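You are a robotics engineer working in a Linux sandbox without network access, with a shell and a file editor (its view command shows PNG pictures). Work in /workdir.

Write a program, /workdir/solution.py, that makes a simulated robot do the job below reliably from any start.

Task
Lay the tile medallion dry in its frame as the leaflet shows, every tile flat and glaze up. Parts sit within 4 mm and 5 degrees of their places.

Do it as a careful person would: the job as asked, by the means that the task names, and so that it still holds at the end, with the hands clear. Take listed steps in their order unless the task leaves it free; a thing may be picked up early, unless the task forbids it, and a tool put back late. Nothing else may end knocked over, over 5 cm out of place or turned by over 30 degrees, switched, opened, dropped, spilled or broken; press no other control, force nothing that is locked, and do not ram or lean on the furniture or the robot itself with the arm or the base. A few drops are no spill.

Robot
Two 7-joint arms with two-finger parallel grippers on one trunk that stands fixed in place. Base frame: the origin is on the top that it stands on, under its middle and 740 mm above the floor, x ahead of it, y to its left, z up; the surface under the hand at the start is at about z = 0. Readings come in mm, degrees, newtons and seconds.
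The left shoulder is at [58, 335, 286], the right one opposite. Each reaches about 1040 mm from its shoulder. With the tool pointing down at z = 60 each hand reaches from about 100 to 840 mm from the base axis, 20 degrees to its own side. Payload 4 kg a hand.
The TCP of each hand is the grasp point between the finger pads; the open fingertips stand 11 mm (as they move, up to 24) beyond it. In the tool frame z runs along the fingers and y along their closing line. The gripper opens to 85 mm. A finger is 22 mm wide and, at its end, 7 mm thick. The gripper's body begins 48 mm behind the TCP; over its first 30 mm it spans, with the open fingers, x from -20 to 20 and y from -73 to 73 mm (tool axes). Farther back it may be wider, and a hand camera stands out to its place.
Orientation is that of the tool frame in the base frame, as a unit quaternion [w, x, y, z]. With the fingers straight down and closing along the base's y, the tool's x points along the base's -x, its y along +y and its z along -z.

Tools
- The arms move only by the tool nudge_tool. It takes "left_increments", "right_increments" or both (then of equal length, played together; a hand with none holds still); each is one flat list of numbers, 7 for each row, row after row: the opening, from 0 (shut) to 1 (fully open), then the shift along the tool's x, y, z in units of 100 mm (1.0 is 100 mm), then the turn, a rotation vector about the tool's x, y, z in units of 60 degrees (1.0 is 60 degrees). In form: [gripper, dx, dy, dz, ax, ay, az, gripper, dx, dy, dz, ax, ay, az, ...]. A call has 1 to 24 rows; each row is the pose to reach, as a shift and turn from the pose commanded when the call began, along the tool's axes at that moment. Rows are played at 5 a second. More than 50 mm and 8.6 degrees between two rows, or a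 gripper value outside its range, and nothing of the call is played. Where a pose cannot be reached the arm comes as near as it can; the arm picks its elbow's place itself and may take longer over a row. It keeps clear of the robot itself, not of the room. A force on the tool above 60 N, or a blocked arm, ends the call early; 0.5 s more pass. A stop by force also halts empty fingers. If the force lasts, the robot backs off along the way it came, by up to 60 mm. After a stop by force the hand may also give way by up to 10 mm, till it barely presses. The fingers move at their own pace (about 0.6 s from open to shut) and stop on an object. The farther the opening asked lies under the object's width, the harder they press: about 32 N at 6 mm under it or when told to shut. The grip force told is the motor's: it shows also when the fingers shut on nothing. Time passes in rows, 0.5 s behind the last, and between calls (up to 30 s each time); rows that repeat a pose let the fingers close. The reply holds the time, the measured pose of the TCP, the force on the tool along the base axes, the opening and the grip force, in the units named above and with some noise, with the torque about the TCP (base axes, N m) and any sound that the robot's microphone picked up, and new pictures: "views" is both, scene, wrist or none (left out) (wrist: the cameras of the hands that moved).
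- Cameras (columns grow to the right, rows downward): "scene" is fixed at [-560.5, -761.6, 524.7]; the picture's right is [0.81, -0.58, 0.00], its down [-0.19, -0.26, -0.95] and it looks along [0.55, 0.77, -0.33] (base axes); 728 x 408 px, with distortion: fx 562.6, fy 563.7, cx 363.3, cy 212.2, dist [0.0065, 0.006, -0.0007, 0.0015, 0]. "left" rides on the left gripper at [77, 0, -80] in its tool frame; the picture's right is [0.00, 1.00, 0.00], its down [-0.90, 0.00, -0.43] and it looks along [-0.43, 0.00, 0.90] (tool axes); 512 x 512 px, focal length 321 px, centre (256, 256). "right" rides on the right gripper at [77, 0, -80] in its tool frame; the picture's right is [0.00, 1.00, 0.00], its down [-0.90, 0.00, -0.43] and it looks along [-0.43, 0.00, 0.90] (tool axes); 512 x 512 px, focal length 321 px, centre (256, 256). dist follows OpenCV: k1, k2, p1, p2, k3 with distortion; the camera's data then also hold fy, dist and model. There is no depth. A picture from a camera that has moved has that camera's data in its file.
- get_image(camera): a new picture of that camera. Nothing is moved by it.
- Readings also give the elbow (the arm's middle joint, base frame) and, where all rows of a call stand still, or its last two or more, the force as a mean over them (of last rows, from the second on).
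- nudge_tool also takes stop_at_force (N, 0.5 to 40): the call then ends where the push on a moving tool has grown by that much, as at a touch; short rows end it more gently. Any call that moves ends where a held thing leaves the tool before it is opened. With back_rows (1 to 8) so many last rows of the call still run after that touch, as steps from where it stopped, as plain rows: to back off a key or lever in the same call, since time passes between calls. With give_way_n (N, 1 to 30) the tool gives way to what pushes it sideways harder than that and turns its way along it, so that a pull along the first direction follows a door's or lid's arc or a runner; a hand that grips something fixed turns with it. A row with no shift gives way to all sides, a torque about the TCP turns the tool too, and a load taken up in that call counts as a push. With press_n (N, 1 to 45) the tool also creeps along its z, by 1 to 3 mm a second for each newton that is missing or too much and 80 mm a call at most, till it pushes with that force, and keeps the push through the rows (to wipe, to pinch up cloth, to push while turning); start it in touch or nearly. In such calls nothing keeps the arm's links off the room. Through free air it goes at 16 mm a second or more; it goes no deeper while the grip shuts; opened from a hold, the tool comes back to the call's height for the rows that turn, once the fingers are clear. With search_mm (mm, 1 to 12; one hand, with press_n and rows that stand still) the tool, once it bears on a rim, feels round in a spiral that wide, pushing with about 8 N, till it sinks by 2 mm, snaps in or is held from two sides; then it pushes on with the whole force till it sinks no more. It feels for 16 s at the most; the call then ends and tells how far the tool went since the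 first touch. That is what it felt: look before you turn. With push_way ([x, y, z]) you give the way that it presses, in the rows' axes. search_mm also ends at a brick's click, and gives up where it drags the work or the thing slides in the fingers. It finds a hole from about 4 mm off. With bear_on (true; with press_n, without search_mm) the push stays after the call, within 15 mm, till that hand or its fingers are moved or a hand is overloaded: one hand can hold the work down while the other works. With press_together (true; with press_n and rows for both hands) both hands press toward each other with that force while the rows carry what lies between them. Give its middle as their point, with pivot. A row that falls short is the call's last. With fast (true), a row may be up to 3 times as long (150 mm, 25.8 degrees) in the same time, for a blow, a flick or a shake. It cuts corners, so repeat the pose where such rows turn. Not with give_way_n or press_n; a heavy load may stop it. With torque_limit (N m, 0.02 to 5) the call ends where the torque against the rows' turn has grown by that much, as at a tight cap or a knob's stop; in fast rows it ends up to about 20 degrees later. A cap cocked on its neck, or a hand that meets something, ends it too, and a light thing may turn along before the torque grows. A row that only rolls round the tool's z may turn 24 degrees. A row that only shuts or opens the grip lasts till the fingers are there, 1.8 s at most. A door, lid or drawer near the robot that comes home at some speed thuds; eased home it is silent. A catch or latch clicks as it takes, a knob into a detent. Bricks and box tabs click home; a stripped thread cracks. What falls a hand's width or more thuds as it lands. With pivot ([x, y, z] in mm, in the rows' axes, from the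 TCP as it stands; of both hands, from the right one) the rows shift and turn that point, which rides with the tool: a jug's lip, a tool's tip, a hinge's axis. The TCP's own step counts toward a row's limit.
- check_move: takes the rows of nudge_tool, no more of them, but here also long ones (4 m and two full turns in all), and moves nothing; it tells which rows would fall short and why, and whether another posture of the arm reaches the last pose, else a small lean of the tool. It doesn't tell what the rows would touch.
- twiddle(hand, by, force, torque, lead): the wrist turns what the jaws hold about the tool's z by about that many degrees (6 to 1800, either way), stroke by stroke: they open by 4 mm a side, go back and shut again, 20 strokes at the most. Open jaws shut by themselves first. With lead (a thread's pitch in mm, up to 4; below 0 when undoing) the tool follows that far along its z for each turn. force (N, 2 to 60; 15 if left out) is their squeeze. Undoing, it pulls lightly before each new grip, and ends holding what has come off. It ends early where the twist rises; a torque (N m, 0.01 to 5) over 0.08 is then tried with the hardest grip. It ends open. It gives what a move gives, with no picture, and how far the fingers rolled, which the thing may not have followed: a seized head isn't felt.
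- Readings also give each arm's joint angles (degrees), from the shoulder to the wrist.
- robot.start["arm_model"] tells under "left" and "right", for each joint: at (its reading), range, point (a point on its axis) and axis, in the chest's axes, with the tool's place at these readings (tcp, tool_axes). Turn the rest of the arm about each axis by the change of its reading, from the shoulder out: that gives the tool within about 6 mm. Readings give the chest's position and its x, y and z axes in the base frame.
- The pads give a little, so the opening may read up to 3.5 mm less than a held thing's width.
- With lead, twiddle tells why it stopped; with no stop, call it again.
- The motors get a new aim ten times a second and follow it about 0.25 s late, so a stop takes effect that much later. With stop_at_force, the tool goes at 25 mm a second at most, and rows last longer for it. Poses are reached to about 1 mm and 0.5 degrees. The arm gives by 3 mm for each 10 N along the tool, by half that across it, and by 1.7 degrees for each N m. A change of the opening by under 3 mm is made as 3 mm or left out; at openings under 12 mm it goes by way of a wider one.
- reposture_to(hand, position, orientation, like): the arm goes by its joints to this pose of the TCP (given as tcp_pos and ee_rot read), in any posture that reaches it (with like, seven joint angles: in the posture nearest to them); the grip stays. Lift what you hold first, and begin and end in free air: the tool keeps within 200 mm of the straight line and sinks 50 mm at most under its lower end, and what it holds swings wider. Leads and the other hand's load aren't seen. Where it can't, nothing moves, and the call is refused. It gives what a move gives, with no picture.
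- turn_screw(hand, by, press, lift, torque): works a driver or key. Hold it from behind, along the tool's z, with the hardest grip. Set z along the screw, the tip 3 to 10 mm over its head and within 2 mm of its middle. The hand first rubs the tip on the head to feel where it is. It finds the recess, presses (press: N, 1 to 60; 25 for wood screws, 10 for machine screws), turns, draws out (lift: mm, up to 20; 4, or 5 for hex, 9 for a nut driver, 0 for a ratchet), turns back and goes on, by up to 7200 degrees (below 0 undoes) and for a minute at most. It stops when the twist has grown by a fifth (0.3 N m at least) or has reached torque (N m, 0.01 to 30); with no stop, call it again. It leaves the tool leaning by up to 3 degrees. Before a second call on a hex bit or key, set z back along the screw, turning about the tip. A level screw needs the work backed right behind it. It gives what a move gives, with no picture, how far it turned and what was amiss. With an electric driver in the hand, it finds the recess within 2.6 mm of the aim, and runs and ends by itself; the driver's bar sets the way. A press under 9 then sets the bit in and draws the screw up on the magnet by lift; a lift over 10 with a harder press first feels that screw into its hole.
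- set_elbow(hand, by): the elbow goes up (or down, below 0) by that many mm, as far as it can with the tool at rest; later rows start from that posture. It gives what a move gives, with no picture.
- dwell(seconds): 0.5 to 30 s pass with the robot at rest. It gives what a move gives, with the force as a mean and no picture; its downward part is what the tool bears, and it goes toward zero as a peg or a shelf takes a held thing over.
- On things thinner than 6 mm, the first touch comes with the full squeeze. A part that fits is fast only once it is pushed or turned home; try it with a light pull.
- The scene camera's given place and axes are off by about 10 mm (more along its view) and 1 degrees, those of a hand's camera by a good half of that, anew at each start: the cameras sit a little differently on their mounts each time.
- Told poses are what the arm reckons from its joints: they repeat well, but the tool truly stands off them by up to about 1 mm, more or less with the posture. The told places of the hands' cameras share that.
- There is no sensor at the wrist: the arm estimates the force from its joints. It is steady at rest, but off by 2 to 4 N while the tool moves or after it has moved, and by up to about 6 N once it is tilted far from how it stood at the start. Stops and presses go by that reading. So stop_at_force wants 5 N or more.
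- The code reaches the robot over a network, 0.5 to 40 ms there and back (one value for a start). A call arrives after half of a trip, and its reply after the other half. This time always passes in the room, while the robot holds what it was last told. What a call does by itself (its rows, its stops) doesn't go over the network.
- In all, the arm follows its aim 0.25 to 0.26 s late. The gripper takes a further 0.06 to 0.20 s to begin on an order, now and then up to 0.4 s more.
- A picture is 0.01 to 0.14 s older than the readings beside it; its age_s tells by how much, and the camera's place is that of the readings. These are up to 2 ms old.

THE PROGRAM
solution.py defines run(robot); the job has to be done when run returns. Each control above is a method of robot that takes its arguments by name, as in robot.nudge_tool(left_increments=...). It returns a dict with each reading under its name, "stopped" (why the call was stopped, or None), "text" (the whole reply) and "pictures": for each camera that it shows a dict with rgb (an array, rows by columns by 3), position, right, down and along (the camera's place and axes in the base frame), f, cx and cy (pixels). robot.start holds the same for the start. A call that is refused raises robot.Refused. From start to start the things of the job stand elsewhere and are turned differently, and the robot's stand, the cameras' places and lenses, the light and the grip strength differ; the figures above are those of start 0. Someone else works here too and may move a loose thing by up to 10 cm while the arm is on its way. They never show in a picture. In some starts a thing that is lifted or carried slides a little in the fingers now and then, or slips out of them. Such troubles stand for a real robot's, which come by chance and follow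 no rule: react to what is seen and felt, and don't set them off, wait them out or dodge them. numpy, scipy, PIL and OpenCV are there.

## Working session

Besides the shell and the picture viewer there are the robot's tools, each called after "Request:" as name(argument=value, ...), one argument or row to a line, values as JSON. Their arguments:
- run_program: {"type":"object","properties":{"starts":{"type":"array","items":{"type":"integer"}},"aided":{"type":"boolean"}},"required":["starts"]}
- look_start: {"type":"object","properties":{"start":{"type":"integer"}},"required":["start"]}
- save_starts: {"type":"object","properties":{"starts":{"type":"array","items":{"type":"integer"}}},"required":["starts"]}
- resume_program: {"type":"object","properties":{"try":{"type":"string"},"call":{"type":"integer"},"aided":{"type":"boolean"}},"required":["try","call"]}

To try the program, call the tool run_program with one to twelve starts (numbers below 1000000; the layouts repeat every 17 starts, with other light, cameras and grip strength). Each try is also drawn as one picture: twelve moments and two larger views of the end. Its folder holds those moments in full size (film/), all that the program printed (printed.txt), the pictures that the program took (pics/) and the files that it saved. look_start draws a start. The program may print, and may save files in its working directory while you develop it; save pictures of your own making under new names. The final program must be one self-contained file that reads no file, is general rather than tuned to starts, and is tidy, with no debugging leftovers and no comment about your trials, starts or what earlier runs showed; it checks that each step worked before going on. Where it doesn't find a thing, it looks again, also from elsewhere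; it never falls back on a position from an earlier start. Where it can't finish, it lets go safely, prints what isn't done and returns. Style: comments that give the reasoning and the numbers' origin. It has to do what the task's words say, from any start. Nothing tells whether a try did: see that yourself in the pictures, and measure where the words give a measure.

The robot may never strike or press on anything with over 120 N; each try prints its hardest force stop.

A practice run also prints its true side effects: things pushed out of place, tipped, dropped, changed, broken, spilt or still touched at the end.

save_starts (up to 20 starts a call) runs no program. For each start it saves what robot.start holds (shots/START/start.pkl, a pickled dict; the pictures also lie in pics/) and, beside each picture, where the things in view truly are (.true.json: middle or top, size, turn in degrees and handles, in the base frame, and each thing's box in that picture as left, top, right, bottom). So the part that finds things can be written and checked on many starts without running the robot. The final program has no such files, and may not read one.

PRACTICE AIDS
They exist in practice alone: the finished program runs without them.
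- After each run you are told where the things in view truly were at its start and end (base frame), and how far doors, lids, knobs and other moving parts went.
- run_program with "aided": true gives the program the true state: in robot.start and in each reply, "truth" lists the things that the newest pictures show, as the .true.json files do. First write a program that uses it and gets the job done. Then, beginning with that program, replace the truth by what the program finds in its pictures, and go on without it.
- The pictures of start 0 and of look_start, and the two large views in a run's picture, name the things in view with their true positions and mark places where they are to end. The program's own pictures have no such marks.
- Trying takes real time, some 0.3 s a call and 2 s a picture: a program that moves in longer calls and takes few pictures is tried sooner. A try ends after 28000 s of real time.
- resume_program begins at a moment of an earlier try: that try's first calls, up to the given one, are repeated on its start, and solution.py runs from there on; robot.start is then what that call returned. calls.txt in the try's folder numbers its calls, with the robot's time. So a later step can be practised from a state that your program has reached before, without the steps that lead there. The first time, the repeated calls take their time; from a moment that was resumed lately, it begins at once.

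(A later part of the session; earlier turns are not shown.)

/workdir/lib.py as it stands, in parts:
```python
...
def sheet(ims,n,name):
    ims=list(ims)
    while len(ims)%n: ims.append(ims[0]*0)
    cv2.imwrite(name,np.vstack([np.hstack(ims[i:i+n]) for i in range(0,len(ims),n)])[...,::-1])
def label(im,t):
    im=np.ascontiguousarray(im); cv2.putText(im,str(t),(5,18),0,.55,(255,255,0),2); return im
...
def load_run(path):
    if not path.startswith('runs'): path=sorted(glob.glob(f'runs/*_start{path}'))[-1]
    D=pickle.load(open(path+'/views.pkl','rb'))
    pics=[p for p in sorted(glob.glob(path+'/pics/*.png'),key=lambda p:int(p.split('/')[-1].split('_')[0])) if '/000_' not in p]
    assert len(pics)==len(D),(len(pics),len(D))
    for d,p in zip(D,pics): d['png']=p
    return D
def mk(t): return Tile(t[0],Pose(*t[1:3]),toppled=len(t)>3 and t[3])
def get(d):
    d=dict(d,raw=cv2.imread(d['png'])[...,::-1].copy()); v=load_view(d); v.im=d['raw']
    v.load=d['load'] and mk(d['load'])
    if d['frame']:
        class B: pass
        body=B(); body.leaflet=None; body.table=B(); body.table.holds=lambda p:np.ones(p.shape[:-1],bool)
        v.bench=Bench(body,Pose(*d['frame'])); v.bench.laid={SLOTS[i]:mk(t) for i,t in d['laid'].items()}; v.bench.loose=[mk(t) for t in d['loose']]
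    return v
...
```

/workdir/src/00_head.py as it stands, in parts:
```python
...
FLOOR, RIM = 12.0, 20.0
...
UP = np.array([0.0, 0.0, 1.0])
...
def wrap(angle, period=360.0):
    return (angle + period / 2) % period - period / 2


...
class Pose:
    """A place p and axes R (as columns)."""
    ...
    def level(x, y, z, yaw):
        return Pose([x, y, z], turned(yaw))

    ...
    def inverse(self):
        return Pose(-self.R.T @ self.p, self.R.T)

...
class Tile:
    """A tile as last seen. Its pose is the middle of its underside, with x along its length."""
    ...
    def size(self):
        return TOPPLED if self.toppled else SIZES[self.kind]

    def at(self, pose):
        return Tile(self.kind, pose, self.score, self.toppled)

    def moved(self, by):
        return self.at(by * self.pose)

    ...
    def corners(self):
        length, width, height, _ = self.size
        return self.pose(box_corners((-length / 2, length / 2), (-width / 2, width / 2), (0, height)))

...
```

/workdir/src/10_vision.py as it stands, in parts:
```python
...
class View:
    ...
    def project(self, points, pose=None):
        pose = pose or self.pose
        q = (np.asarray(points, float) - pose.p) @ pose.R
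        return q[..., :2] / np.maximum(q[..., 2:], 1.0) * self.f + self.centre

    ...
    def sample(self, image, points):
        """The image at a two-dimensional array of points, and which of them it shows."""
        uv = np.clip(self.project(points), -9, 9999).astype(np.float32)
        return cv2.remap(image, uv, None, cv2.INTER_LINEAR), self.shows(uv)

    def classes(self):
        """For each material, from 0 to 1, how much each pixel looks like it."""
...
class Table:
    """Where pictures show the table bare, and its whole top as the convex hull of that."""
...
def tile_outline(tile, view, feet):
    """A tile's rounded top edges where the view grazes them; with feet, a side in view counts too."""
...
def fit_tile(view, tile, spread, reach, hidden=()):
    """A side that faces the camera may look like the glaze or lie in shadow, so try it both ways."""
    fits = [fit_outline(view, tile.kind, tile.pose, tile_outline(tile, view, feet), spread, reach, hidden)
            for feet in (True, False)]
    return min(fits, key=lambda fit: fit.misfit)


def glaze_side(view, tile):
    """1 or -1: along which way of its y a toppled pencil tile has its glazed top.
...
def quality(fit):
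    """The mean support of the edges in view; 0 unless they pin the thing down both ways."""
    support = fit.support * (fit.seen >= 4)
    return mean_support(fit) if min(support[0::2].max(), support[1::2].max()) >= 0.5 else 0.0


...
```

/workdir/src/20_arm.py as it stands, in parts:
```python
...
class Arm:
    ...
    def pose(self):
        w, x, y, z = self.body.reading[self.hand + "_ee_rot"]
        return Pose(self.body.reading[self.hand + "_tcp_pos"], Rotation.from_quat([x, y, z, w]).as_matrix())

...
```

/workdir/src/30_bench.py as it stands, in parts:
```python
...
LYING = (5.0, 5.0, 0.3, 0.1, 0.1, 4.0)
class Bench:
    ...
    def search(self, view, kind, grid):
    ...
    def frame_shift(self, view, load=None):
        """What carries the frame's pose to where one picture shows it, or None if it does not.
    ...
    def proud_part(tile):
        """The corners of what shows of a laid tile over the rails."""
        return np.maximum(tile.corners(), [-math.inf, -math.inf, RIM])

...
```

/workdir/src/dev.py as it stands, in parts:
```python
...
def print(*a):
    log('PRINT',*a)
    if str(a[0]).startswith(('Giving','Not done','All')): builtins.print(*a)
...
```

View /workdir/v/a.png

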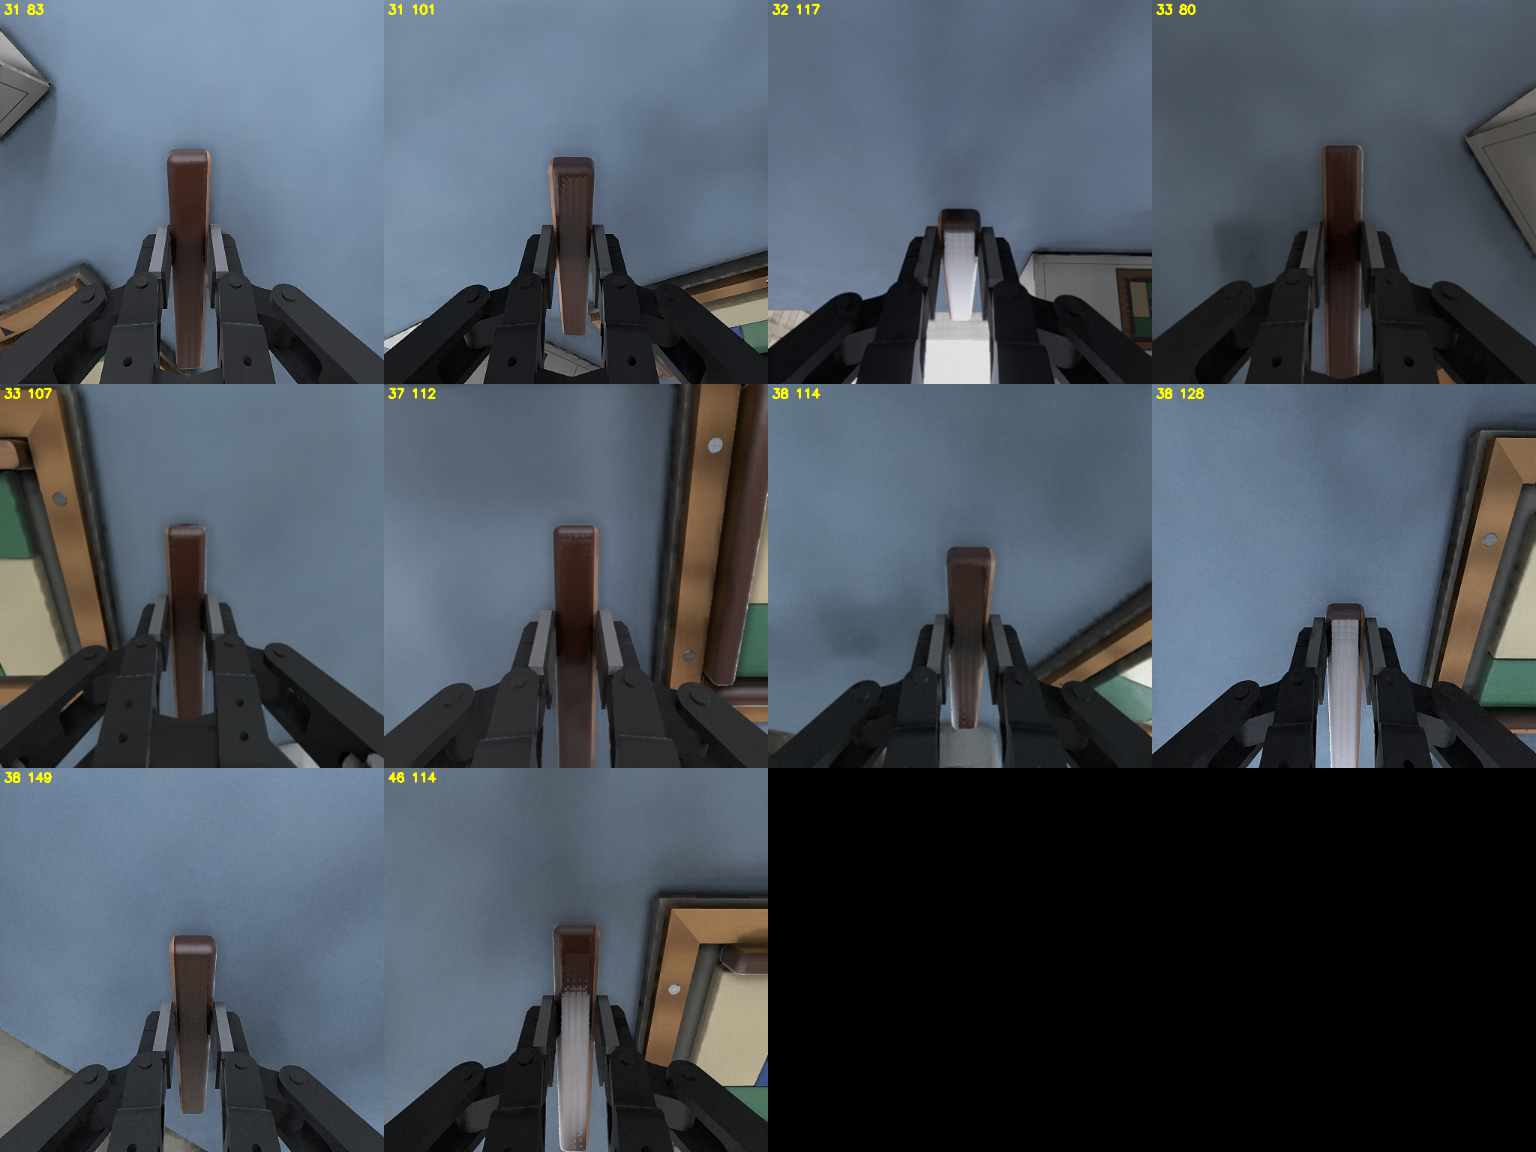

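```bash
cd /workdir && python3 - <<'E'
exec(open('lib.py').read())
import re
ims=[]
for s in (31,32,33,37,38,46):
    D=load_run(str(s))
    for l in open(f'runs/012_start{s}/out.txt'):
        if 'meeting' in l:
            i=int(re.search(r' v(\d+)\]',l).group(1))
            v=get(D[i]); t=v.load.moved(v.tool)
            x,y=np.meshgrid(np.arange(-85,85,0.5),np.arange(-14,14.01,0.1))
            rgb,shown=v.sample(v.rgb,t.pose(np.dstack([x,y,np.full(x.shape,11.5)])))
            im=(rgb*shown[...,None]*1.3).clip(0,255).astype(np.uint8)
            for yy in (-10,-7,7,10): im[int((yy+14)*10),::6]=(255,255,0)
            ims.append(label(im,f'{s} {i} {glaze_side(v,t)}'))
            ys=np.arange(-11,11.1,1.0)
            x,y=np.meshgrid(np.arange(-75,75,2.0),ys)
            rgb,shown=v.sample(v.rgb,t.pose(np.dstack([x,y,np.full(x.shape,11.5)])))
            print(s,i,glaze_side(v,t),[int(np.median((r@[2,0,-1])[m])) if m.any() else None for r,m in zip(rgb,shown)])
sheet(ims,4,'v/a.png')
E
```

```text
31 83 1 [63, 66, 81, 79, 74, 73, 73, 75, 75, 76, 76, 75, 76, 76, 76, 75, 75, 76, 74, 71, 142, 142, 63]
31 101 1 [66, 78, 199, 229, 91, 85, 83, 84, 85, 85, 86, 87, 86, 86, 85, 84, 84, 83, 75, 69, 78, 96, 59]
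32 117 -1 [90, 132, 181, 214, 204, 217, 223, 223, 219, 221, 220, 222, 224, 221, 222, 223, 224, 221, 229, 250, 242, 121, 86]
33 80 -1 [40, 49, 89, 72, 36, 37, 44, 52, 54, 53, 56, 57, 55, 56, 57, 57, 56, 55, 56, 61, 79, 94, 43]
33 107 1 [61, 105, 163, 101, 60, 68, 73, 73, 72, 74, 73, 74, 74, 74, 73, 72, 71, 69, 65, 73, 102, 84, 62]
37 112 -1 [40, 62, 47, 48, 48, 49, 50, 49, 49, 49, 50, 48, 50, 50, 49, 49, 49, 52, 58, 125, 136, 56, 40]
38 114 -1 [92, 146, 109, 91, 77, 74, 73, 71, 73, 73, 72, 72, 75, 74, 73, 73, 74, 82, 109, 173, 137, 70, 59]
38 128 1 [81, 80, 179, 142, 135, 155, 156, 160, 161, 161, 162, 165, 161, 161, 160, 165, 156, 153, 137, 126, 184, 134, 86]
38 149 1 [64, 88, 150, 134, 83, 84, 90, 88, 89, 89, 89, 89, 88, 88, 87, 89, 88, 88, 84, 86, 97, 111, 65]
46 114 -1 [52, 60, 104, 82, 79, 105, 111, 115, 113, 123, 124, 121, 124, 127, 122, 114, 119, 114, 104, 100, 134, 94, 59]
```

View /workdir/v/a.png

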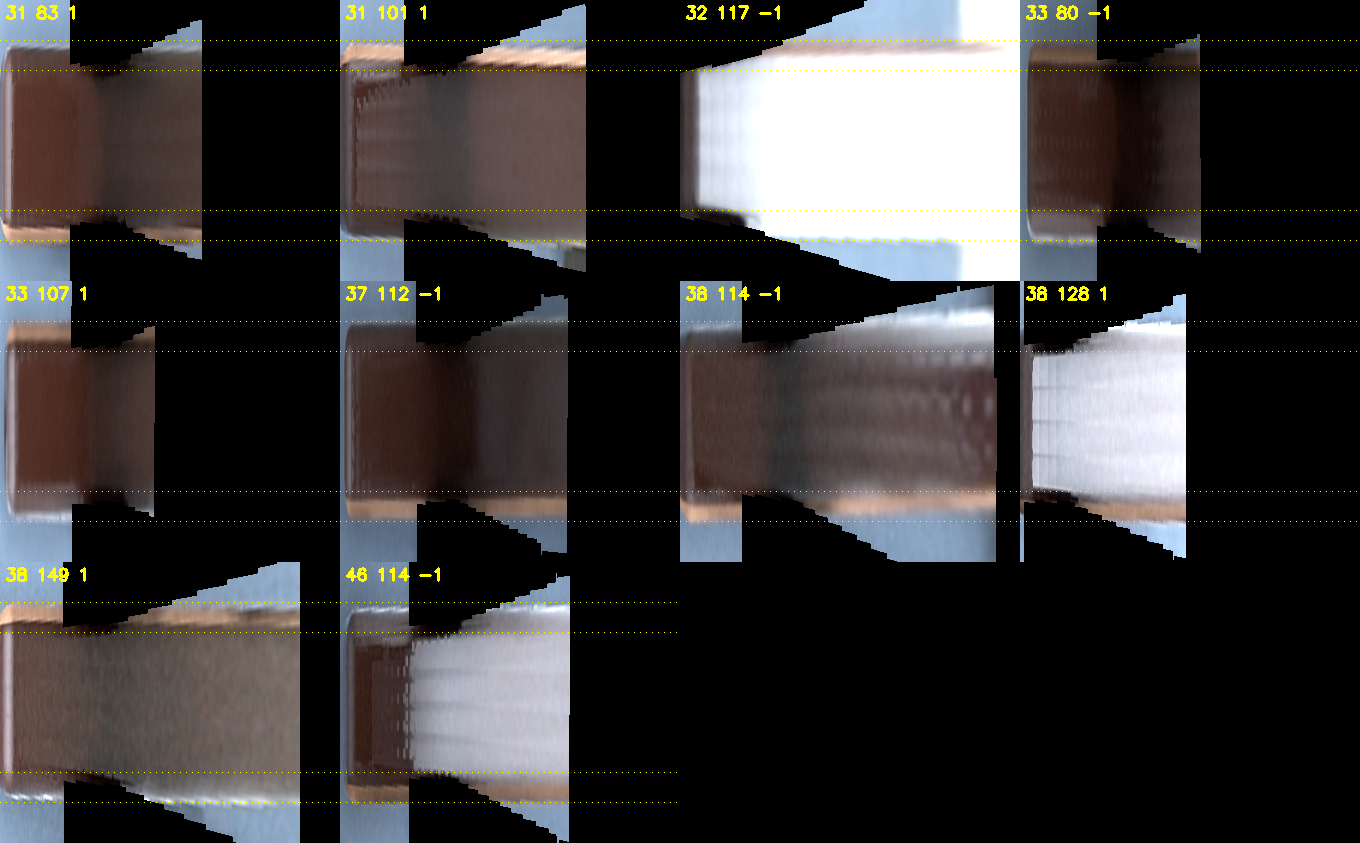

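```bash
cd /workdir && awk '/^\[(50[0-9]|5[1-9][0-9]|60[0-9]|69[0-9]|7[0-3][0-9]) /' runs/012_start46/out.txt | grep -v "every row\|  shift\|  laid" | sed 's/  */ /g' | cut -c1-170 | head -70
```

```text
[505 700s v95] feel False left [0.2 0.3 3.7] tip 0.6 load None
[510 706s v96] load 12.9 [-35.7 0. -19.5 -0. -10. -0. ] at [ 779.2 35.9 39.9 -144.5 0.1 -0. ] TRUE [779.0, 34.0, 50.0] y35.0 t0 z[39.0, 60.0]
[514 712s v96] reply: right hand out of reach, approached as far as the arm can row 1
[514 712s v96] set_elbow [20.6, 49.0, -31.7, 85.9, 22.4, 44.8, 33.4] [28.6, 45.9, -17.6, 86.1, 7.7, 42.8, 44.4]
[515 712s v97] load 12.9 [-33.9 0. -19.2 -0. -10. -0. ] at [474.4 98.2 39.1 -90. -0.1 0.2] TRUE [475.0, 98.0, 49.0] y90.0 t0 z[39.0, 60.0]
[517 714s v98] load 12.9 [-30.3 0. -18.5 -0. -10.1 -0. ] at [474.3 95.6 35.4 -90. -0.1 0.2] TRUE [475.0, 99.0, 45.0] y90.0 t0 z[35.0, 56.0]
[520 717s v98] feel True left [0. 0.3 3.1] tip 31.1 load 20.2
[523 721s v98] feel True left [0.1 0.4 6.2] tip 26.6 load 16.4
[523 721s v98] PRINT The right pencil tile stands 4 mm high; trying again.
[525 722s v99] load 12.9 [-30.8 0. -18.6 -0. -10. -0. ] at [478.6 99.2 42.3 -89.9 1.1 -0.2] TRUE [479.0, 102.0, 53.0] y90.0 t2 z[40.0, 66.0]
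[527 723s v100] load 12.9 [-28.6 -0. -18.2 0. -10.1 0. ] at [474.7 97. 36.5 -89.9 -0. -0.1] TRUE [475.0, 102.0, 47.0] y90.0 t1 z[36.0, 58.0]
[529 726s v100] feel False left [-0.1 0.1 3.6] tip 31.6 load 20.4
[532 730s v100] feel True left [1. 0.9 4.9] tip 25.2 load 15.1
[532 730s v100] PRINT The right pencil tile stands 2 mm high; trying again.
[534 731s v101] load 12.9 [-29.5 -0. -18.3 0. -10. 0. ] at [479.5 98.9 41.4 -89.6 1.1 0.1] TRUE [480.0, 103.0, 53.0] y90.0 t3 z[39.0, 67.0]
[536 732s v102] load 12.9 [-27.2 -0. -17.9 0. -10.1 0. ] at [474. 97.2 35.7 -89.7 -0.2 -0.1] TRUE [474.0, 104.0, 47.0] y90.0 t2 z[34.0, 59.0]
[539 736s v102] feel True left [-0.8 0.1 4.2] tip 32.2 load 21.0
[543 740s v102] feel True left [ 0.7 -0. 5.2] tip 25.5 load 15.3
[543 740s v102] PRINT The right pencil tile stands 3 mm high; trying again.
[545 742s v103] load 12.9 [-28.6 -0. -18.2 0. -10. 0. ] at [478. 98.8 41.4 -89.6 1.1 -0.1] TRUE [478.0, 104.0, 52.0] y90.0 t3 z[38.0, 67.0]
[548 744s v104] load 12.9 [-26.2 -0. -17.7 0. -10.1 0. ] at [474.7 97. 35.9 -90.1 0.1 -0.1] TRUE [475.0, 105.0, 47.0] y90.0 t2 z[34.0, 60.0]
[551 748s v104] feel True left [-0.6 0.1 4.3] tip 32.3 load 21.3
[553 750s v104] feel True left [0.4 0.4 5.3] tip 25.6 load 15.4
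[553 750s v104] PRINT The right pencil tile stands 3 mm high; trying again.
[553 750s v104] PRINT Setback: the right pencil tile does not go into its slot.
[558 759s v104] feel True left [0.8 0.6 7.2] tip 12.2 load 1.1
[560 762s v104] put down [400.8 150.5 -90. ]
[567 775s v105] ===== right pencil tile
[575 788s v106] pick right cost 0.1 [400.3 159.4 -0.1 -89.7 0. -0. ] grip 8.0 [0. 0.] final TRUE [401.0, 158.0, 10.0] y90.0 t0 z[0.0, 20.0]
[583 797s v107] feel True left [ 0. -0.3 3.5] tip 0.4 load None
[589 804s v108] load 13.3 [ -8.2 0. -11.2 -0. 0. -0. ] at [399.8 159.4 40.4 -89.6 0. 0. ] TRUE [401.0, 158.0, 50.0] y90.0 t0 z[40.0, 60.0]
[592 809s v108] DROPPED at 11
[592 809s v108] PRINT Setback: dropped for practice.
[594 811s v108] ===== right pencil tile
[599 824s v109] DRAG (np.float64(30.000000000000014), 1.4210854715202004e-14)
[606 844s v109] feel True left [0.5 0.4 6. ] tip 20.8 load None
[693 1002s v117] feel True left [0.7 0.4 3.6] tip 0.6 load None
[699 1009s v118] load 13.3 [ -8. -0. -11. 0. -0. 0.] at [311.1 -93.8 40.3 60.1 -0.1 0.1] TRUE [310.0, -94.0, 50.0] y60.0 t0 z[39.0, 60.0]
[702 1013s v119] load 12.9 [ -7.1 0. -11. -0. -0. -0. ] at [475.2 100.3 41.3 90.3 -0.1 0. ] TRUE [474.0, 99.0, 48.0] y90.0 t1 z[36.0, 60.0]
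[704 1014s v120] load 12.9 [ -7.1 0. -11. -0. -0. -0. ] at [475.9 99.3 36.3 90.3 -0.1 0.1] TRUE [475.0, 98.0, 43.0] y90.0 t1 z[31.0, 55.0]
[706 1017s v120] feel False left [ 1.5 -0.3 1.4] tip 29.2 load 18.3
[709 1020s v120] feel True left [0.9 0.1 5.5] tip 25.8 load 15.0
[709 1020s v120] PRINT The right pencil tile stands 3 mm high; trying again.
[711 1022s v121] load 12.9 [ -7.1 0. -11. -0. -0. -0. ] at [481. 96.9 40.4 90.1 0.7 0.1] TRUE [480.0, 96.0, 47.0] y90.0 t0 z[37.0, 57.0]
[715 1024s v122] load 12.9 [ -7.2 0. -11. -0. -0. -0. ] at [476.2 98.5 36.1 90.1 -0. 0. ] TRUE [475.0, 98.0, 43.0] y90.0 t1 z[32.0, 54.0]
[718 1028s v122] feel False left [1.5 0.2 0.9] tip 28.6 load 17.9
[722 1033s v122] feel True left [0.2 0.5 5.5] tip 25.9 load 15.0
[722 1033s v122] PRINT The right pencil tile stands 3 mm high; trying again.
[724 1034s v123] load 12.9 [ -7.2 0. -11. -0. -0. -0. ] at [481.2 95.5 40.1 90.1 0.4 -0.1] TRUE [480.0, 95.0, 47.0] y90.0 t0 z[37.0, 57.0]
[726 1035s v124] load 12.9 [ -7.2 0. -11. -0. -0. -0. ] at [476.3 98.2 36.3 90.2 0.4 -0.1] TRUE [475.0, 97.0, 43.0] y90.0 t0 z[33.0, 53.0]
[729 1039s v124] feel True left [ 0.2 -0. 5.9] tip 33.8 load 22.9
[731 1042s v124] feel True left [ 0.9 -0.2 5.4] tip 25.7 load 14.9
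```

```bash
cd /workdir && python3 - <<'E'
exec(open('lib.py').read())
import re
truth={(31,83):-1,(31,101):1,(32,117):1,(33,80):1,(33,107):1,(37,112):-1,(38,114):-1,(38,128):-1,(38,149):1,(46,114):-1}
for (s,i),tr in truth.items():
    D=load_run(str(s)); v=get(D[i]); t=v.load.moved(v.tool)
    out=[]
    for w in ([0,1,-1],[1,0,-1],[1,1,-2]):
        clay=[]
        for side in (1,-1):
            x,y=np.meshgrid(np.arange(-78,78,2.0),np.arange(7,11,0.5))
            rgb,shown=v.sample(v.rgb,t.pose(np.dstack([x,-side*y,np.full(x.shape,11.5)])))
            c=np.where(shown,rgb@w,-999).max(0)[shown[3]]
            clay.append(round(float(np.median(c))))
        out.append(clay)
    print(s,i,tr,out)
E
python3 - <<'E'
exec(open('/workdir/lib.py').read())
import os; os.chdir('/workdir')
res=[]
for path in sorted(glob.glob('runs/01[012]_start*')):
    try: D=load_run(path)
    except Exception as e: continue
    for i,d in enumerate(D):
        if not d['load'] or d['load'][0]!='pencil' or (len(d['load'])>3 and d['load'][3]): continue
        v=get(d); t=v.load.moved(v.tool)
        T=[x for x in d['truth'] or [] if 'pencil' in x['name']]
        if not T: continue
        x=min(T,key=lambda x:np.linalg.norm(np.array(x['centre'])-t.pose.p))
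        if np.linalg.norm(np.array(x['centre'])-t.pose.p)>18: continue
        X,Y=np.meshgrid(np.arange(-75,75,2.0),np.arange(-3,3.1,1))
        rgb,shown=v.sample(v.rgb,t.pose(np.dstack([X,Y,np.full(X.shape,20)])))
        res.append((x['tilt']>90,*[np.median((rgb@w)[shown]) for w in ([0,1,-1],[1,0,-1],[1,1,-2])],path[-12:],i))
for up in (False,True):
    R=np.array([r[1:4] for r in res if r[0]==up]); print(up,len(R)); print(np.percentile(R,[0,2,10,50,90,98,100],axis=0))
E
```

```text
31 83 -1 [[4, 13], [15, 34], [19, 47]]
31 101 1 [[20, 3], [54, 16], [74, 18]]
32 117 1 [[3, -2], [17, -10], [20, -12]]
33 80 1 [[11, 1], [29, 11], [39, 12]]
33 107 1 [[15, 0], [40, 14], [55, 14]]
37 112 -1 [[2, 13], [8, 36], [9, 49]]
38 114 -1 [[-3, 12], [3, 38], [0, 50]]
38 128 -1 [[-7, 16], [-8, 43], [-15, 59]]
38 149 1 [[15, 3], [41, 10], [55, 13]]
46 114 -1 [[-4, 13], [-1, 34], [-4, 47]]
False 152
[[ -9.7  -10.17 -20.12]
 [ -6.2   -5.85 -12.43]
 [ -0.96   5.54   3.86]
 [  1.9   12.81  14.64]
 [  4.38  20.07  24.18]
 [  4.96  24.89  29.59]
 [  5.23  28.18  33.44]]
True 17
[[13.37 36.05 49.17]
 [13.59 36.58 50.08]
 [14.77 38.7  53.75]
 [17.43 44.94 62.19]
 [20.71 55.33 76.22]
 [20.86 55.37 76.3 ]
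 [20.87 55.39 76.32]]
```

```bash
cd /workdir && python3 - <<'E'
exec(open('/workdir/lib.py').read())
seen=set()
for path in sorted(glob.glob('runs/*_start*'))[::-1]:
    n=int(path.split('start')[1])
    if n in seen: continue
    try: D=load_run(path); V=[get(dict(d,error=D[-1]['error'] if d['hand']==D[-1]['hand'] else [e for e in D if e['hand']==d['hand']][-1]['error'],table=[e for e in D if e['hand']==d['hand']][-1]['table'])) for d in D[:8]]
    except Exception as e: continue
    seen.add(n)
    T=Table(V); xy=T.grid.xy[T.top>0]
    r=cv2.minAreaRect(xy.astype(np.float32))
    m=xy[(xy[:,0]>150)&(xy[:,0]<400)]
    print(n,n%17,'x',xy[:,0].min(),xy[:,0].max(),'y',m[:,1].min(),m[:,1].max(),'ang',round(wrap(r[2],90),1))
E
grep -l "blocked" runs/*/out.txt
```

```text
46 12 x -200.0 1128.0 y -380.0 480.0 ang 0.4
38 4 x -200.0 728.0 y -748.0 560.0 ang 0.0
37 3 x -64.0 780.0 y -492.0 812.0 ang 0.0
33 16 x -60.0 780.0 y -688.0 608.0 ang 0.0
32 15 x -60.0 780.0 y -540.0 760.0 ang 0.0
31 14 x -64.0 780.0 y -392.0 896.0 ang 0.0
47 13 x -60.0 784.0 y -692.0 608.0 ang 0.0
41 7 x -200.0 1120.0 y -428.0 412.0 ang 0.0
34 0 x -64.0 776.0 y -392.0 896.0 ang 0.0
35 1 x -64.0 780.0 y -644.0 660.0 ang 0.0
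runs/012_start38/out.txt
```

```bash
cd /workdir && python3 - <<'E'
exec(open('/workdir/lib.py').read())
D=load_run('46'); ims=[]
for i in (96,97,98,100,119,120):
    v=get(D[i]); t=v.load.moved(v.tool); im=cv2.resize(v.im[100:512,150:362],None,fx=2,fy=2,interpolation=cv2.INTER_CUBIC)
    o=tile_outline(t,v,False)
    for u in v.project(t.pose(o.points))[::2]:
        cv2.circle(im,(int((u[0]-150+.5)*2),int((u[1]-100+.5)*2)),1,(255,255,0),-1)
    ims.append(label(im,i)[:700])
sheet(ims[:4],4,'v/a.png')
E
```

```text
(no output)
```

View /workdir/v/a.png

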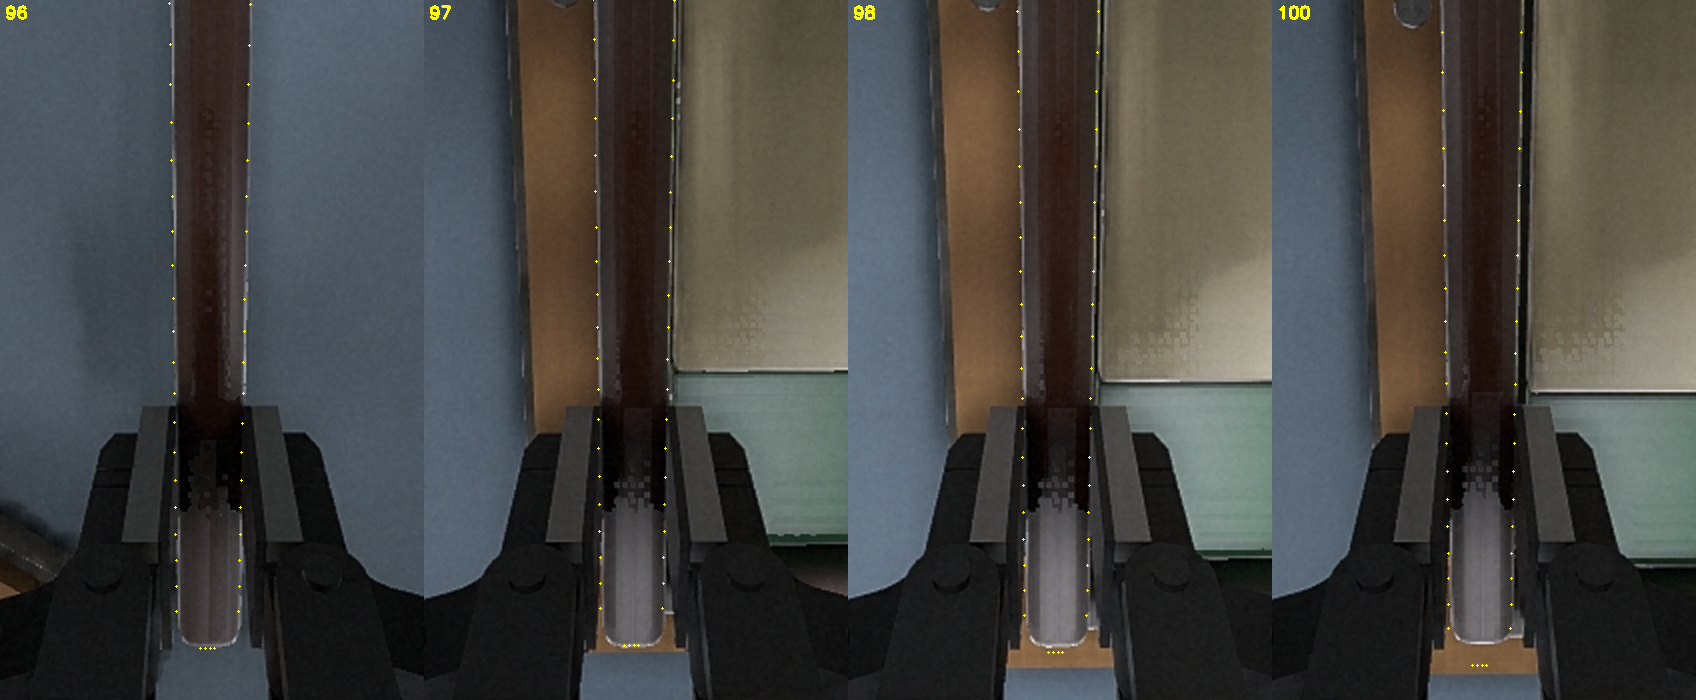

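```bash
cd /workdir && cat > t_slide.py <<'E'
exec(open('/workdir/lib.py').read())
out=[]; n=0
for path in sorted(glob.glob('runs/*_start*')):
    try: D=pickle.load(open(path+'/views.pkl','rb'))
    except Exception as e: continue
    prev=None
    for i,d in enumerate(D):
        if not d.get('load') or not d.get('truth'): prev=None; continue
        tool=Pose(*d['told'])*Pose(*d['mount']).inverse(); t=mk(d['load']).moved(tool)
        T=[x for x in d['truth'] if t.kind in x['name']]
        if not T: continue
        x=min(T,key=lambda x:np.linalg.norm(np.array(x['centre'])-t.pose.p))
        if np.linalg.norm(np.array(x['centre'])-t.pose.p)>25: continue
        c=tool.inverse()(np.array(x['centre'],float))
        if prev is not None:
            n+=1
            dd=c-prev[0]
            if np.abs(dd).max()>2.2 or abs(x['tilt']-prev[1])>2: print(path[5:],i,t.kind,'d',dd.round(1),'tilt',prev[1],x['tilt'],'at',c.round(0))
        prev=(c,x['tilt'])
print(n)
E
python3 t_slide.py | cut -c1-120
```

```text
010_start34 64 pencil d [ 0.1 -0.3  3.1] tilt 0 0 at [-0. -0. 28.]
010_start34 78 pencil d [ 0.1 -0.2 -0.1] tilt 0 5 at [-1.  1. 26.]
010_start37 23 green d [1.8 0.4 3.6] tilt 0 6 at [ 1.  1. 26.]
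010_start37 24 green d [-0.6  0.1 -0.1] tilt 6 0 at [ 0.  1. 26.]
010_start37 35 cream d [-0.5 -0.5 -0.3] tilt 3 0 at [ 1. -1. 25.]
010_start37 41 green d [2.1 1.4 2.9] tilt 0 6 at [-17.   1.  29.]
010_start37 42 green d [-0.4 -0.4 -0.1] tilt 6 0 at [-17.   0.  29.]
010_start37 71 pencil d [2.1 0.6 4.9] tilt 1 7 at [-16.   0.  33.]
010_start37 72 pencil d [-0.1  0.6  0.3] tilt 7 2 at [-16.   1.  33.]
010_start37 80 pencil d [-0.2 -1.   1.7] tilt 0 3 at [16. -1. 32.]
011_start33 34 star d [-0.8 -0.9 -0.5] tilt 0 4 at [-6. -1. 21.]
012_start31 32 star d [ 0.9 -0.4 -0.9] tilt 15 0 at [ 3. -1. 19.]
012_start31 84 pencil d [-0.6 -0.7  0.7] tilt 87 142 at [-29.   1.  20.]
012_start31 102 pencil d [-0.5  0.7 -0.4] tilt 88 43 at [-30.   1.  28.]
012_start32 63 green d [-0.  -0.4 -0.1] tilt 7 0 at [-1.  0. 21.]
012_start32 118 pencil d [-0.9  0.6 -1.2] tilt 90 145 at [-55.   1.  47.]
012_start32 122 pencil d [0.8 0.1 2.9] tilt 179 178 at [ 7.  1. 30.]
012_start33 61 green d [-0.  -0.2 -0.2] tilt 14 0 at [-10.   0.  23.]
012_start33 81 pencil d [-0.3 -0.  -0. ] tilt 91 126 at [-32.   1.  15.]
012_start33 98 pencil d [0.9 0.5 2.3] tilt 0 3 at [-22.  -0.  33.]
012_start33 108 pencil d [ 0.3 -0.8 -0.5] tilt 90 55 at [-32.  -0.  19.]
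012_start37 52 cream d [-0.2  0.1  0.1] tilt 7 0 at [19. -1. 23.]
012_start37 102 pencil d [0.6 0.1 2.3] tilt 0 1 at [ 9. -0. 28.]
012_start37 113 pencil d [ 0.3 -0.1  0.8] tilt 90 45 at [-30.  -0.  16.]
012_start38 26 green d [0.2 0.1 0.5] tilt 18 1 at [-1.  1. 22.]
012_start38 81 pencil d [ 0.1 -0.1  1. ] tilt 9 0 at [ 6.  0. 26.]
012_start38 115 pencil d [-0.6  0.9  0.1] tilt 89 34 at [-31.  -1.  28.]
012_start38 129 pencil d [-0.1  0.5  5.2] tilt 90 125 at [-63.   0.  25.]
012_start38 140 pencil d [0.6 0.1 0.2] tilt 164 179 at [-5. -0. 26.]
012_start38 150 pencil d [-0.3 -0.4  0.1] tilt 90 55 at [-31.   0.  28.]
012_start46 72 cream d [1.1 2.1 2. ] tilt 19 2 at [-10.   1.  23.]
012_start46 115 pencil d [0.1 0.3 2.2] tilt 90 45 at [-33.   1.  22.]
012_start46 119 pencil d [-0.3  0.4  3. ] tilt 0 1 at [ 8.  1. 28.]
281
```

```bash
cd /workdir && cat > t_along.py <<'E'
exec(open('/workdir/lib.py').read())
rows=[]
for path in sorted(glob.glob('runs/01[012]_start*')):
    try: D=load_run(path)
    except Exception as e: continue
    first=None
    for i,d in enumerate(D):
        if not d.get('load') or d['load'][0]!='pencil' or (len(d['load'])>3 and d['load'][3]): first=None; continue
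        v=get(d); isfirst=first is None
        if isfirst: first=v.load
        t=first.moved(v.tool)
        T=[x for x in d['truth'] if t.kind in x['name']]
        if not T: continue
        x=min(T,key=lambda x:np.linalg.norm(np.array(x['centre'])-t.pose.p))
        if np.linalg.norm(np.array(x['centre'])-t.pose.p)>25: continue
        c=t.pose.inverse()(np.array(x['centre'],float)-UP*10)
        fit=fit_tile(v,t,(3,.05,.3,.05,.3,.05),4.0)
        e=t.pose.inverse()(fit.pose.p)
        rows.append((isfirst,c[0],c[2],e[0],*fit.seen[::2],*fit.support[::2],quality(fit)))
R=np.array(rows)
for f in (1,0):
    for both in (1,0):
        m=(R[:,0]==f)&((R[:,4:6].min(1)>=4)==both)
        print('first',f,'both',both,m.sum(),'true-pick',np.percentile(R[m,1],[0,10,50,90,100]),'fit',np.percentile(R[m,3],[0,10,50,90,100]),'fit-true',np.percentile(R[m,3]-R[m,1],[0,10,50,90,100]))
m=(R[:,0]==0)&(abs(R[:,3]-R[:,1])>1.6)
print(R[m])
E
python3 t_along.py
```

```text
first 1 both 1 17 true-pick [-1.47 -0.77  0.19  1.6   2.2 ] fit [-1.46 -0.65  0.19  0.66  0.84] fit-true [-1.95 -0.98 -0.51  0.7   1.3 ]
first 1 both 0 49 true-pick [-2.07 -0.73  0.49  1.95  2.61] fit [-0.77 -0.58  0.1   1.03  2.26] fit-true [-2.29 -1.44 -0.36  0.72  1.33]
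first 0 both 1 22 true-pick [-0.95 -0.71  0.15  1.25  1.62] fit [-3.6  -2.1  -0.01  0.28  1.32] fit-true [-3.16 -1.91 -0.3   0.66  1.17]
first 0 both 0 81 true-pick [-1.48 -0.51  0.64  1.7   2.26] fit [-2.33 -0.89  0.29  1.43  1.75] fit-true [-2.82 -1.6  -0.14  1.02  1.42]
[[ 0.    0.85 -0.66 -1.1   7.    7.    1.    1.    0.81]
 [ 0.    1.25 -0.28 -0.35  7.    7.    1.    1.    0.8 ]
 [ 0.   -0.44 -0.19 -3.6   7.    7.    1.    1.    0.98]
 [ 0.   -0.46 -2.24 -3.22  7.    7.    1.    0.    0.71]
 [ 0.    1.78 -0.32 -0.2   0.    7.    0.    1.    0.93]
 [ 0.    1.95  0.46 -0.24  0.    7.    0.    1.    1.  ]
 [ 0.    1.43  0.71 -0.91  7.    0.    1.    0.    0.98]
 [ 0.    1.48  0.52 -0.89  7.    0.    1.    0.    0.92]
 [ 0.    1.44  1.63 -1.39  7.    0.    1.    0.    0.96]
 [ 0.    1.09  1.37 -1.14  7.    0.    1.    0.    0.98]
 [ 0.    1.22  0.62 -1.38  7.    0.    1.    0.    0.94]
 [ 0.    0.91  1.17 -1.05  7.    0.    1.    0.    0.99]]
```

```bash
cd /workdir && grep -h "load 1[23]\." runs/0*/out.txt | grep -E " t([3-9]|1[0-9]) " | sed 's/  */ /g' | cut -c1-160 | head -20; awk '/^\[(51[5-9]|5[2-4][0-9]) /' runs/012_start33/out.txt | grep -v "every row\|  shift\|  laid" | sed 's/  */ /g' | cut -c1-170 | head -30
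```

```text
[372 546s v78] load 12.7 [ 0.7 0. -12.6 -0. -3.9 -0. ] at [394.3 242. 43.4 -89.7 -4.3 -0.3] TRUE [395.0, 242.0, 54.0] y-90.0 t5 z[36.0, 72.0]
[293 448s v71] load 12.8 [ 13. 0. -15.9 -0. 14.1 -0. ] at [396.1 146.8 36.8 90.3 9.2 0.3] TRUE [396.0, 149.0, 44.0] y-90.0 t7 z[23.0, 64.0]
[333 504s v80] load 12.8 [-12.9 -0. -15.2 0. -9.9 0. ] at [ 317.6 244.9 39.1 -179.3 -0.1 -0.1] TRUE [319.0, 246.0, 47.0] y1.0 t3 z[33.0, 61.0]
[517 707s v98] load 12.7 [ 20.9 -0. -17. 0. 10. 0. ] at [ 321. 44.8 39. -179.8 -0. -0. ] TRUE [321.0, 45.0, 47.0] y-180.0 t3 z[33.0, 61.0]
[520 709s v99] load 12.7 [ 20.9 -0. -17. 0. 10. 0. ] at [320.7 45.1 25.9 179.9 0. -0.3] TRUE [321.0, 45.0, 34.0] y180.0 t3 z[20.0, 47.0]
[415 582s v80] load 13.2 [ -8. 0. -11.2 -0. -0. -0. ] at [ 301.5 -243.1 53.2 90.3 -9.4 -0.1] TRUE [301.0, -243.0, 64.0] y90.0 t9 z[41.0, 86.0]
[534 731s v101] load 12.9 [-29.5 -0. -18.3 0. -10. 0. ] at [479.5 98.9 41.4 -89.6 1.1 0.1] TRUE [480.0, 103.0, 53.0] y90.0 t3 z[39.0, 67.0]
[545 742s v103] load 12.9 [-28.6 -0. -18.2 0. -10. 0. ] at [478. 98.8 41.4 -89.6 1.1 -0.1] TRUE [478.0, 104.0, 52.0] y90.0 t3 z[38.0, 67.0]
[517 707s v98] load 12.7 [ 20.9 -0. -17. 0. 10. 0. ] at [ 321. 44.8 39. -179.8 -0. -0. ] TRUE [321.0, 45.0, 47.0] y-180.0 t3 z[33.0, 61.0]
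[520 709s v99] load 12.7 [ 20.9 -0. -17. 0. 10. 0. ] at [320.7 45.1 25.9 179.9 0. -0.3] TRUE [321.0, 45.0, 34.0] y180.0 t3 z[20.0, 47.0]
[522 712s v99] feel True left [ 1.4 -0.1 4. ] tip 32.2 load 21.3
[527 716s v99] feel True left [ 0.4 -0.7 9.6] tip 30.4 load 19.1
[527 716s v99] PRINT The left pencil tile stands 7 mm high; trying again.
[529 718s v100] load 12.7 [ 20.9 -0. -17. 0. 10. 0. ] at [319.6 40.4 39.7 179.6 0.2 -0.2] TRUE [319.0, 41.0, 48.0] y180.0 t2 z[35.0, 61.0]
[532 720s v101] load 12.7 [ 20.1 -0. -16.9 0. 10. 0. ] at [322.7 44.4 25.8 179.7 0.3 -0.2] TRUE [322.0, 45.0, 34.0] y180.0 t2 z[21.0, 47.0]
[535 723s v101] feel True left [0.6 0.5 4.1] tip 32.2 load 21.4
[539 727s v101] feel True left [1. 0.3 5.1] tip 25.7 load 14.6
[539 727s v101] PRINT The left pencil tile stands 3 mm high; trying again.
[541 729s v102] load 12.7 [ 20.9 -0. -17. 0. 10. 0. ] at [317. 38.8 39.7 179.9 0.1 0.1] TRUE [317.0, 39.0, 49.0] y180.0 t1 z[38.0, 60.0]
[545 732s v103] load 12.7 [ 19.8 -0. -16.8 0. 10. 0. ] at [321.6 44.4 25.9 180. 0.1 0.1] TRUE [320.0, 45.0, 35.0] y180.0 t1 z[24.0, 46.0]
[549 736s v103] feel True left [-0.6 0.1 4.5] tip 32.6 load 21.6
```

```bash
cd /workdir && python3 - <<'E'
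import glob,re,collections
import numpy as np
rows=[]
for f in sorted(glob.glob('runs/*/out.txt')):
    L=open(f).read().split('\n'); slot='';grip=None;feels=[]
    for l in L:
        if '=====' in l: slot=l
        m=re.search(r'pick .*grip (-?[\d.]+) .*final',l)
        if m: grip=float(m.group(1)); feels=[]
        if 'pencil' in slot:
            m=re.search(r'feel (True|False) left.*load (\d+\.\d)',l)
            if m: feels.append((m.group(1)=='True',float(m.group(2))))
            if len(feels)==2 and feels[0][1]>16: rows.append((grip,feels[0][0],feels[0][1]-12,feels[1][0],feels[1][1]-12)); feels=[]
R=np.array(rows,float); print(len(R),collections.Counter(R[:,0]))
ok=(R[:,4]<2)
print('on_rail',np.percentile(R[ok,2],[0,5,25,50,75,95,100]),'seated',np.percentile(R[ok,4],[0,5,25,50,75,95,100]),'diff',np.percentile(R[ok,2]-R[ok,4],[0,5,25,50,75,95,100]))
np.set_printoptions(suppress=True,precision=1)
print(R[(R[:,4]>0.9)])
E
cat t_plan.py
```

```text
53 Counter({np.float64(8.0): 15, np.float64(-2.0): 5, np.float64(0.0): 5, np.float64(6.0): 5, np.float64(-19.0): 4, np.float64(42.0): 4, np.float64(-26.0): 3, np.float64(23.0): 2, np.float64(-9.0): 2, np.float64(16.0): 1, np.float64(-37.0): 1, np.float64(2.0): 1, np.float64(21.0): 1, np.float64(-11.0): 1, np.float64(25.0): 1, np.float64(4.0): 1, np.float64(-24.0): 1})
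on_rail [ 7.4   7.78  7.9   8.2   8.7   9.44 22.9 ] seated [-9.1  -0.32 -0.1   0.2   0.6   1.52  1.6 ] diff [ 6.8   7.68  7.8   8.    8.1   8.7  32.  ]
[[  2.    1.   20.    1.    7.9]
 [-19.    1.   11.7   1.    4. ]
 [ 21.    1.    9.4   1.    1.6]
 [ -2.    1.    9.4   1.    1.6]
 [  8.    0.    7.    1.    5.1]
 [  8.    1.    6.2   1.    5. ]
 [  8.    1.   12.9   1.    4.9]
 [  8.    1.    9.3   1.    1.5]
 [-26.    1.    9.3   1.    7.1]
 [-26.    1.    9.4   1.    2.6]
 [-26.    1.    9.6   1.    1.2]
 [  8.    1.    8.3   1.    1.5]
 [  4.    1.   10.3   1.    2.5]
 [  6.    1.   10.1   1.    2.3]
 [  8.    0.    8.9   0.    0.9]
 [ -9.    1.    9.3   1.    1. ]
 [ 42.    1.    8.2   1.    4.4]
 [ 42.    0.    8.4   1.    3.1]
 [ 42.    1.    9.    1.    3.3]
 [ 42.    1.    9.3   1.    3.4]
 [  8.    0.    6.3   1.    3. ]
 [  8.    0.    5.9   1.    3. ]
 [  8.    1.   10.9   1.    2.9]]
exec(open('lib.py').read()+open('src/20_arm.py').read()+open('src/30_bench.py').read()+open('src/40_plan.py').read())
def qR(q): return Rotation.from_quat([q[1],q[2],q[3],q[0]]).as_matrix()
class R: pass
maps=[]
for f in sorted(glob.glob('runs/00[67]_*/log.pkl')):
    st=int(f.split('start')[1].split('/')[0]); t0=time.time()
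    if len(sys.argv)>1 and str(st) not in sys.argv: continue
    T=json.load(open(f'shots/{st%17}/pics/000_scene.true.json'))['things']
    r=R(); r.start=pickle.load(open(f'shots/{st%17}/start.pkl','rb')); body=Body(r)
    cams={};V={'left':[],'right':[]}
    for tag,h,last,r in pickle.load(open(f,'rb')):
        p=r['pictures'][h]
        if h not in cams: cams[h]=Camera(p,Pose(last[h+'_tcp_pos'],qR(last[h+'_ee_rot'])))
        V[h].append(View(cams[h],p,85))
    for h in V: cams[h].balance(V[h])
    A=V['left']+V['right']
    for v in A: v.refresh()
    fr=find_frame(A)
    Lf=[t for t in T if t['name']=='leaflet'][0]
    fr=[fr.spun(90*k) for k in range(4) if abs(wrap(fr.yaw+90*k-Lf['yaw']))<45][0]
    body.table=Table(A); body.leaflet=find_leaflet(body.table,fr)
    maps.append(cv2.resize((body.table.bare*150+body.table.top*100).astype(np.uint8),None,fx=.7,fy=.7)[...,None].repeat(3,2))
    b=Bench(body,fr); b.take_stock(A); pl=Planner(body,b)
    err=[min(np.linalg.norm(d.pose.p[:2]-t['centre'][:2]) for t in T if d.kind in t['name']) for d in b.loose]
    s=f'{st} n{len(b.loose)} err{max(err):.0f} min{min(d.score for d in b.loose):.2f} t{time.time()-t0:.0f} |'; t0=time.time()
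    for slot in SLOTS:
        tiles=[t for t in b.loose if t.kind==slot.kind]
        for k in range(3):
            p=pl.plan(slot,tiles)
            if p is None: s+=f' NONE{[t.pose.p[:2].round() for t in tiles]}'; break
            g=p.grip.taking
            s+=f' {p.arm.hand[0]}{p.cost:.1f}'
            if not p.final or p.cost>1.5: s+=f"({'' if p.final else 'R'}{slot.kind[0]}{p.pose.p[0]:.0f},{p.pose.p[1]:.0f} a{g.p[0]:.0f} p{g.tool_angles[1]:.0f} s{g.tool_angles[0]:.0f})"
            p.tile.pose=p.goal; tiles=[p.tile]
            if p.final: b.loose.remove(p.tile); b.laid[slot]=p.tile; break
    print(s,f't{time.time()-t0:.0f}',flush=True)
sheet(maps,7,'v/a.png')
```

```bash
cd /workdir && cat > t_tilt.py <<'E'
exec(open('/workdir/lib.py').read())
flat=[];tilted=[]
for path in sorted(glob.glob('runs/012_start*')):
    D=load_run(path)
    for i,d in enumerate(D):
        if not d['frame'] or d['load'] or i<20: continue
        v=get(d); b=v.bench
        if np.linalg.norm((v.tool.p-b.frame.p)[:2])>130 or v.tool.p[2]>260: continue
        shift=b.frame_shift(v)
        if shift is None: continue
        for x in d['truth']:
            kind=next((k for k in ('green','cream','star') if k in x['name']),None)
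            if not kind or np.abs(b.frame.inverse()(x['centre'])[:2]).max()>85 or x['foot_top_z'][0]>14: continue
            t=Tile(kind,Pose.level(*x['centre'][:2],FLOOR,x['yaw']))
            taller=[shift(b.proud_part(o)) for o in b.laid.values() if o.size.height>10]
            f0=fit_tile(v,t.moved(shift),LYING,4.0,taller)
            if quality(f0)<=0.6:
                if x['tilt']>2: tilted.append((x['tilt'],-1,0,0))
                continue
            f1=fit_tile(v,t.at(f0.pose),(3,3,3,6,6,3),4.0,taller)
            h=t.at(f1.pose).corners()[:,2].max()-22
            (tilted if x['tilt']>2 else flat).append((x['tilt'],h,f0.misfit,f1.misfit))
F=np.array(flat); print(len(F)); print(np.percentile(np.c_[F[:,1:],F[:,2]-F[:,3]],[0,10,50,90,97,99,100],axis=0)); print(np.array(tilted))
E
python3 t_tilt.py
```

```text
664
[[-1.98  0.13  0.05 -2.24]
 [-0.88  0.71  0.39  0.08]
 [ 0.07  2.28  0.97  1.05]
 [ 0.87  7.69  2.84  3.87]
 [ 1.44 15.48 13.66  6.39]
 [ 1.8  25.19 24.31  8.65]
 [ 2.54 29.77 29.68  9.83]]
[[15.    6.06 15.22  6.38]
 [15.   10.87 26.67 10.27]
 [13.    6.26 19.43  7.85]
 [13.   -1.    0.    0.  ]
 [ 7.    8.36 31.61  4.36]
 [ 7.   -1.    0.    0.  ]
 [ 7.   -1.    0.    0.  ]
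 [14.   10.28 24.98  9.99]
 [14.   -1.    0.    0.  ]
 [ 7.   -1.    0.    0.  ]
 [ 7.   -1.    0.    0.  ]
 [ 7.   -1.    0.    0.  ]]
```

```bash
cd /workdir && python3 - <<'E'
exec(open('/workdir/lib.py').read())
ims=[];cl=[]
for s,i in ((32,112),(32,113),(37,80),(37,81)):
    D=load_run(str(s)); v=get(D[i]); ims.append(label(v.im,f'{s} {i}')); c=v.classes()
    cl.append((np.dstack([c['pencil'],c['wood']*.6,c['table']*.6])*255*v.open[...,None]).astype(np.uint8))
sheet([cv2.resize(i,(400,400)) for i in ims+cl],4,'v/a.png')
E
```

```text
(no output)
```

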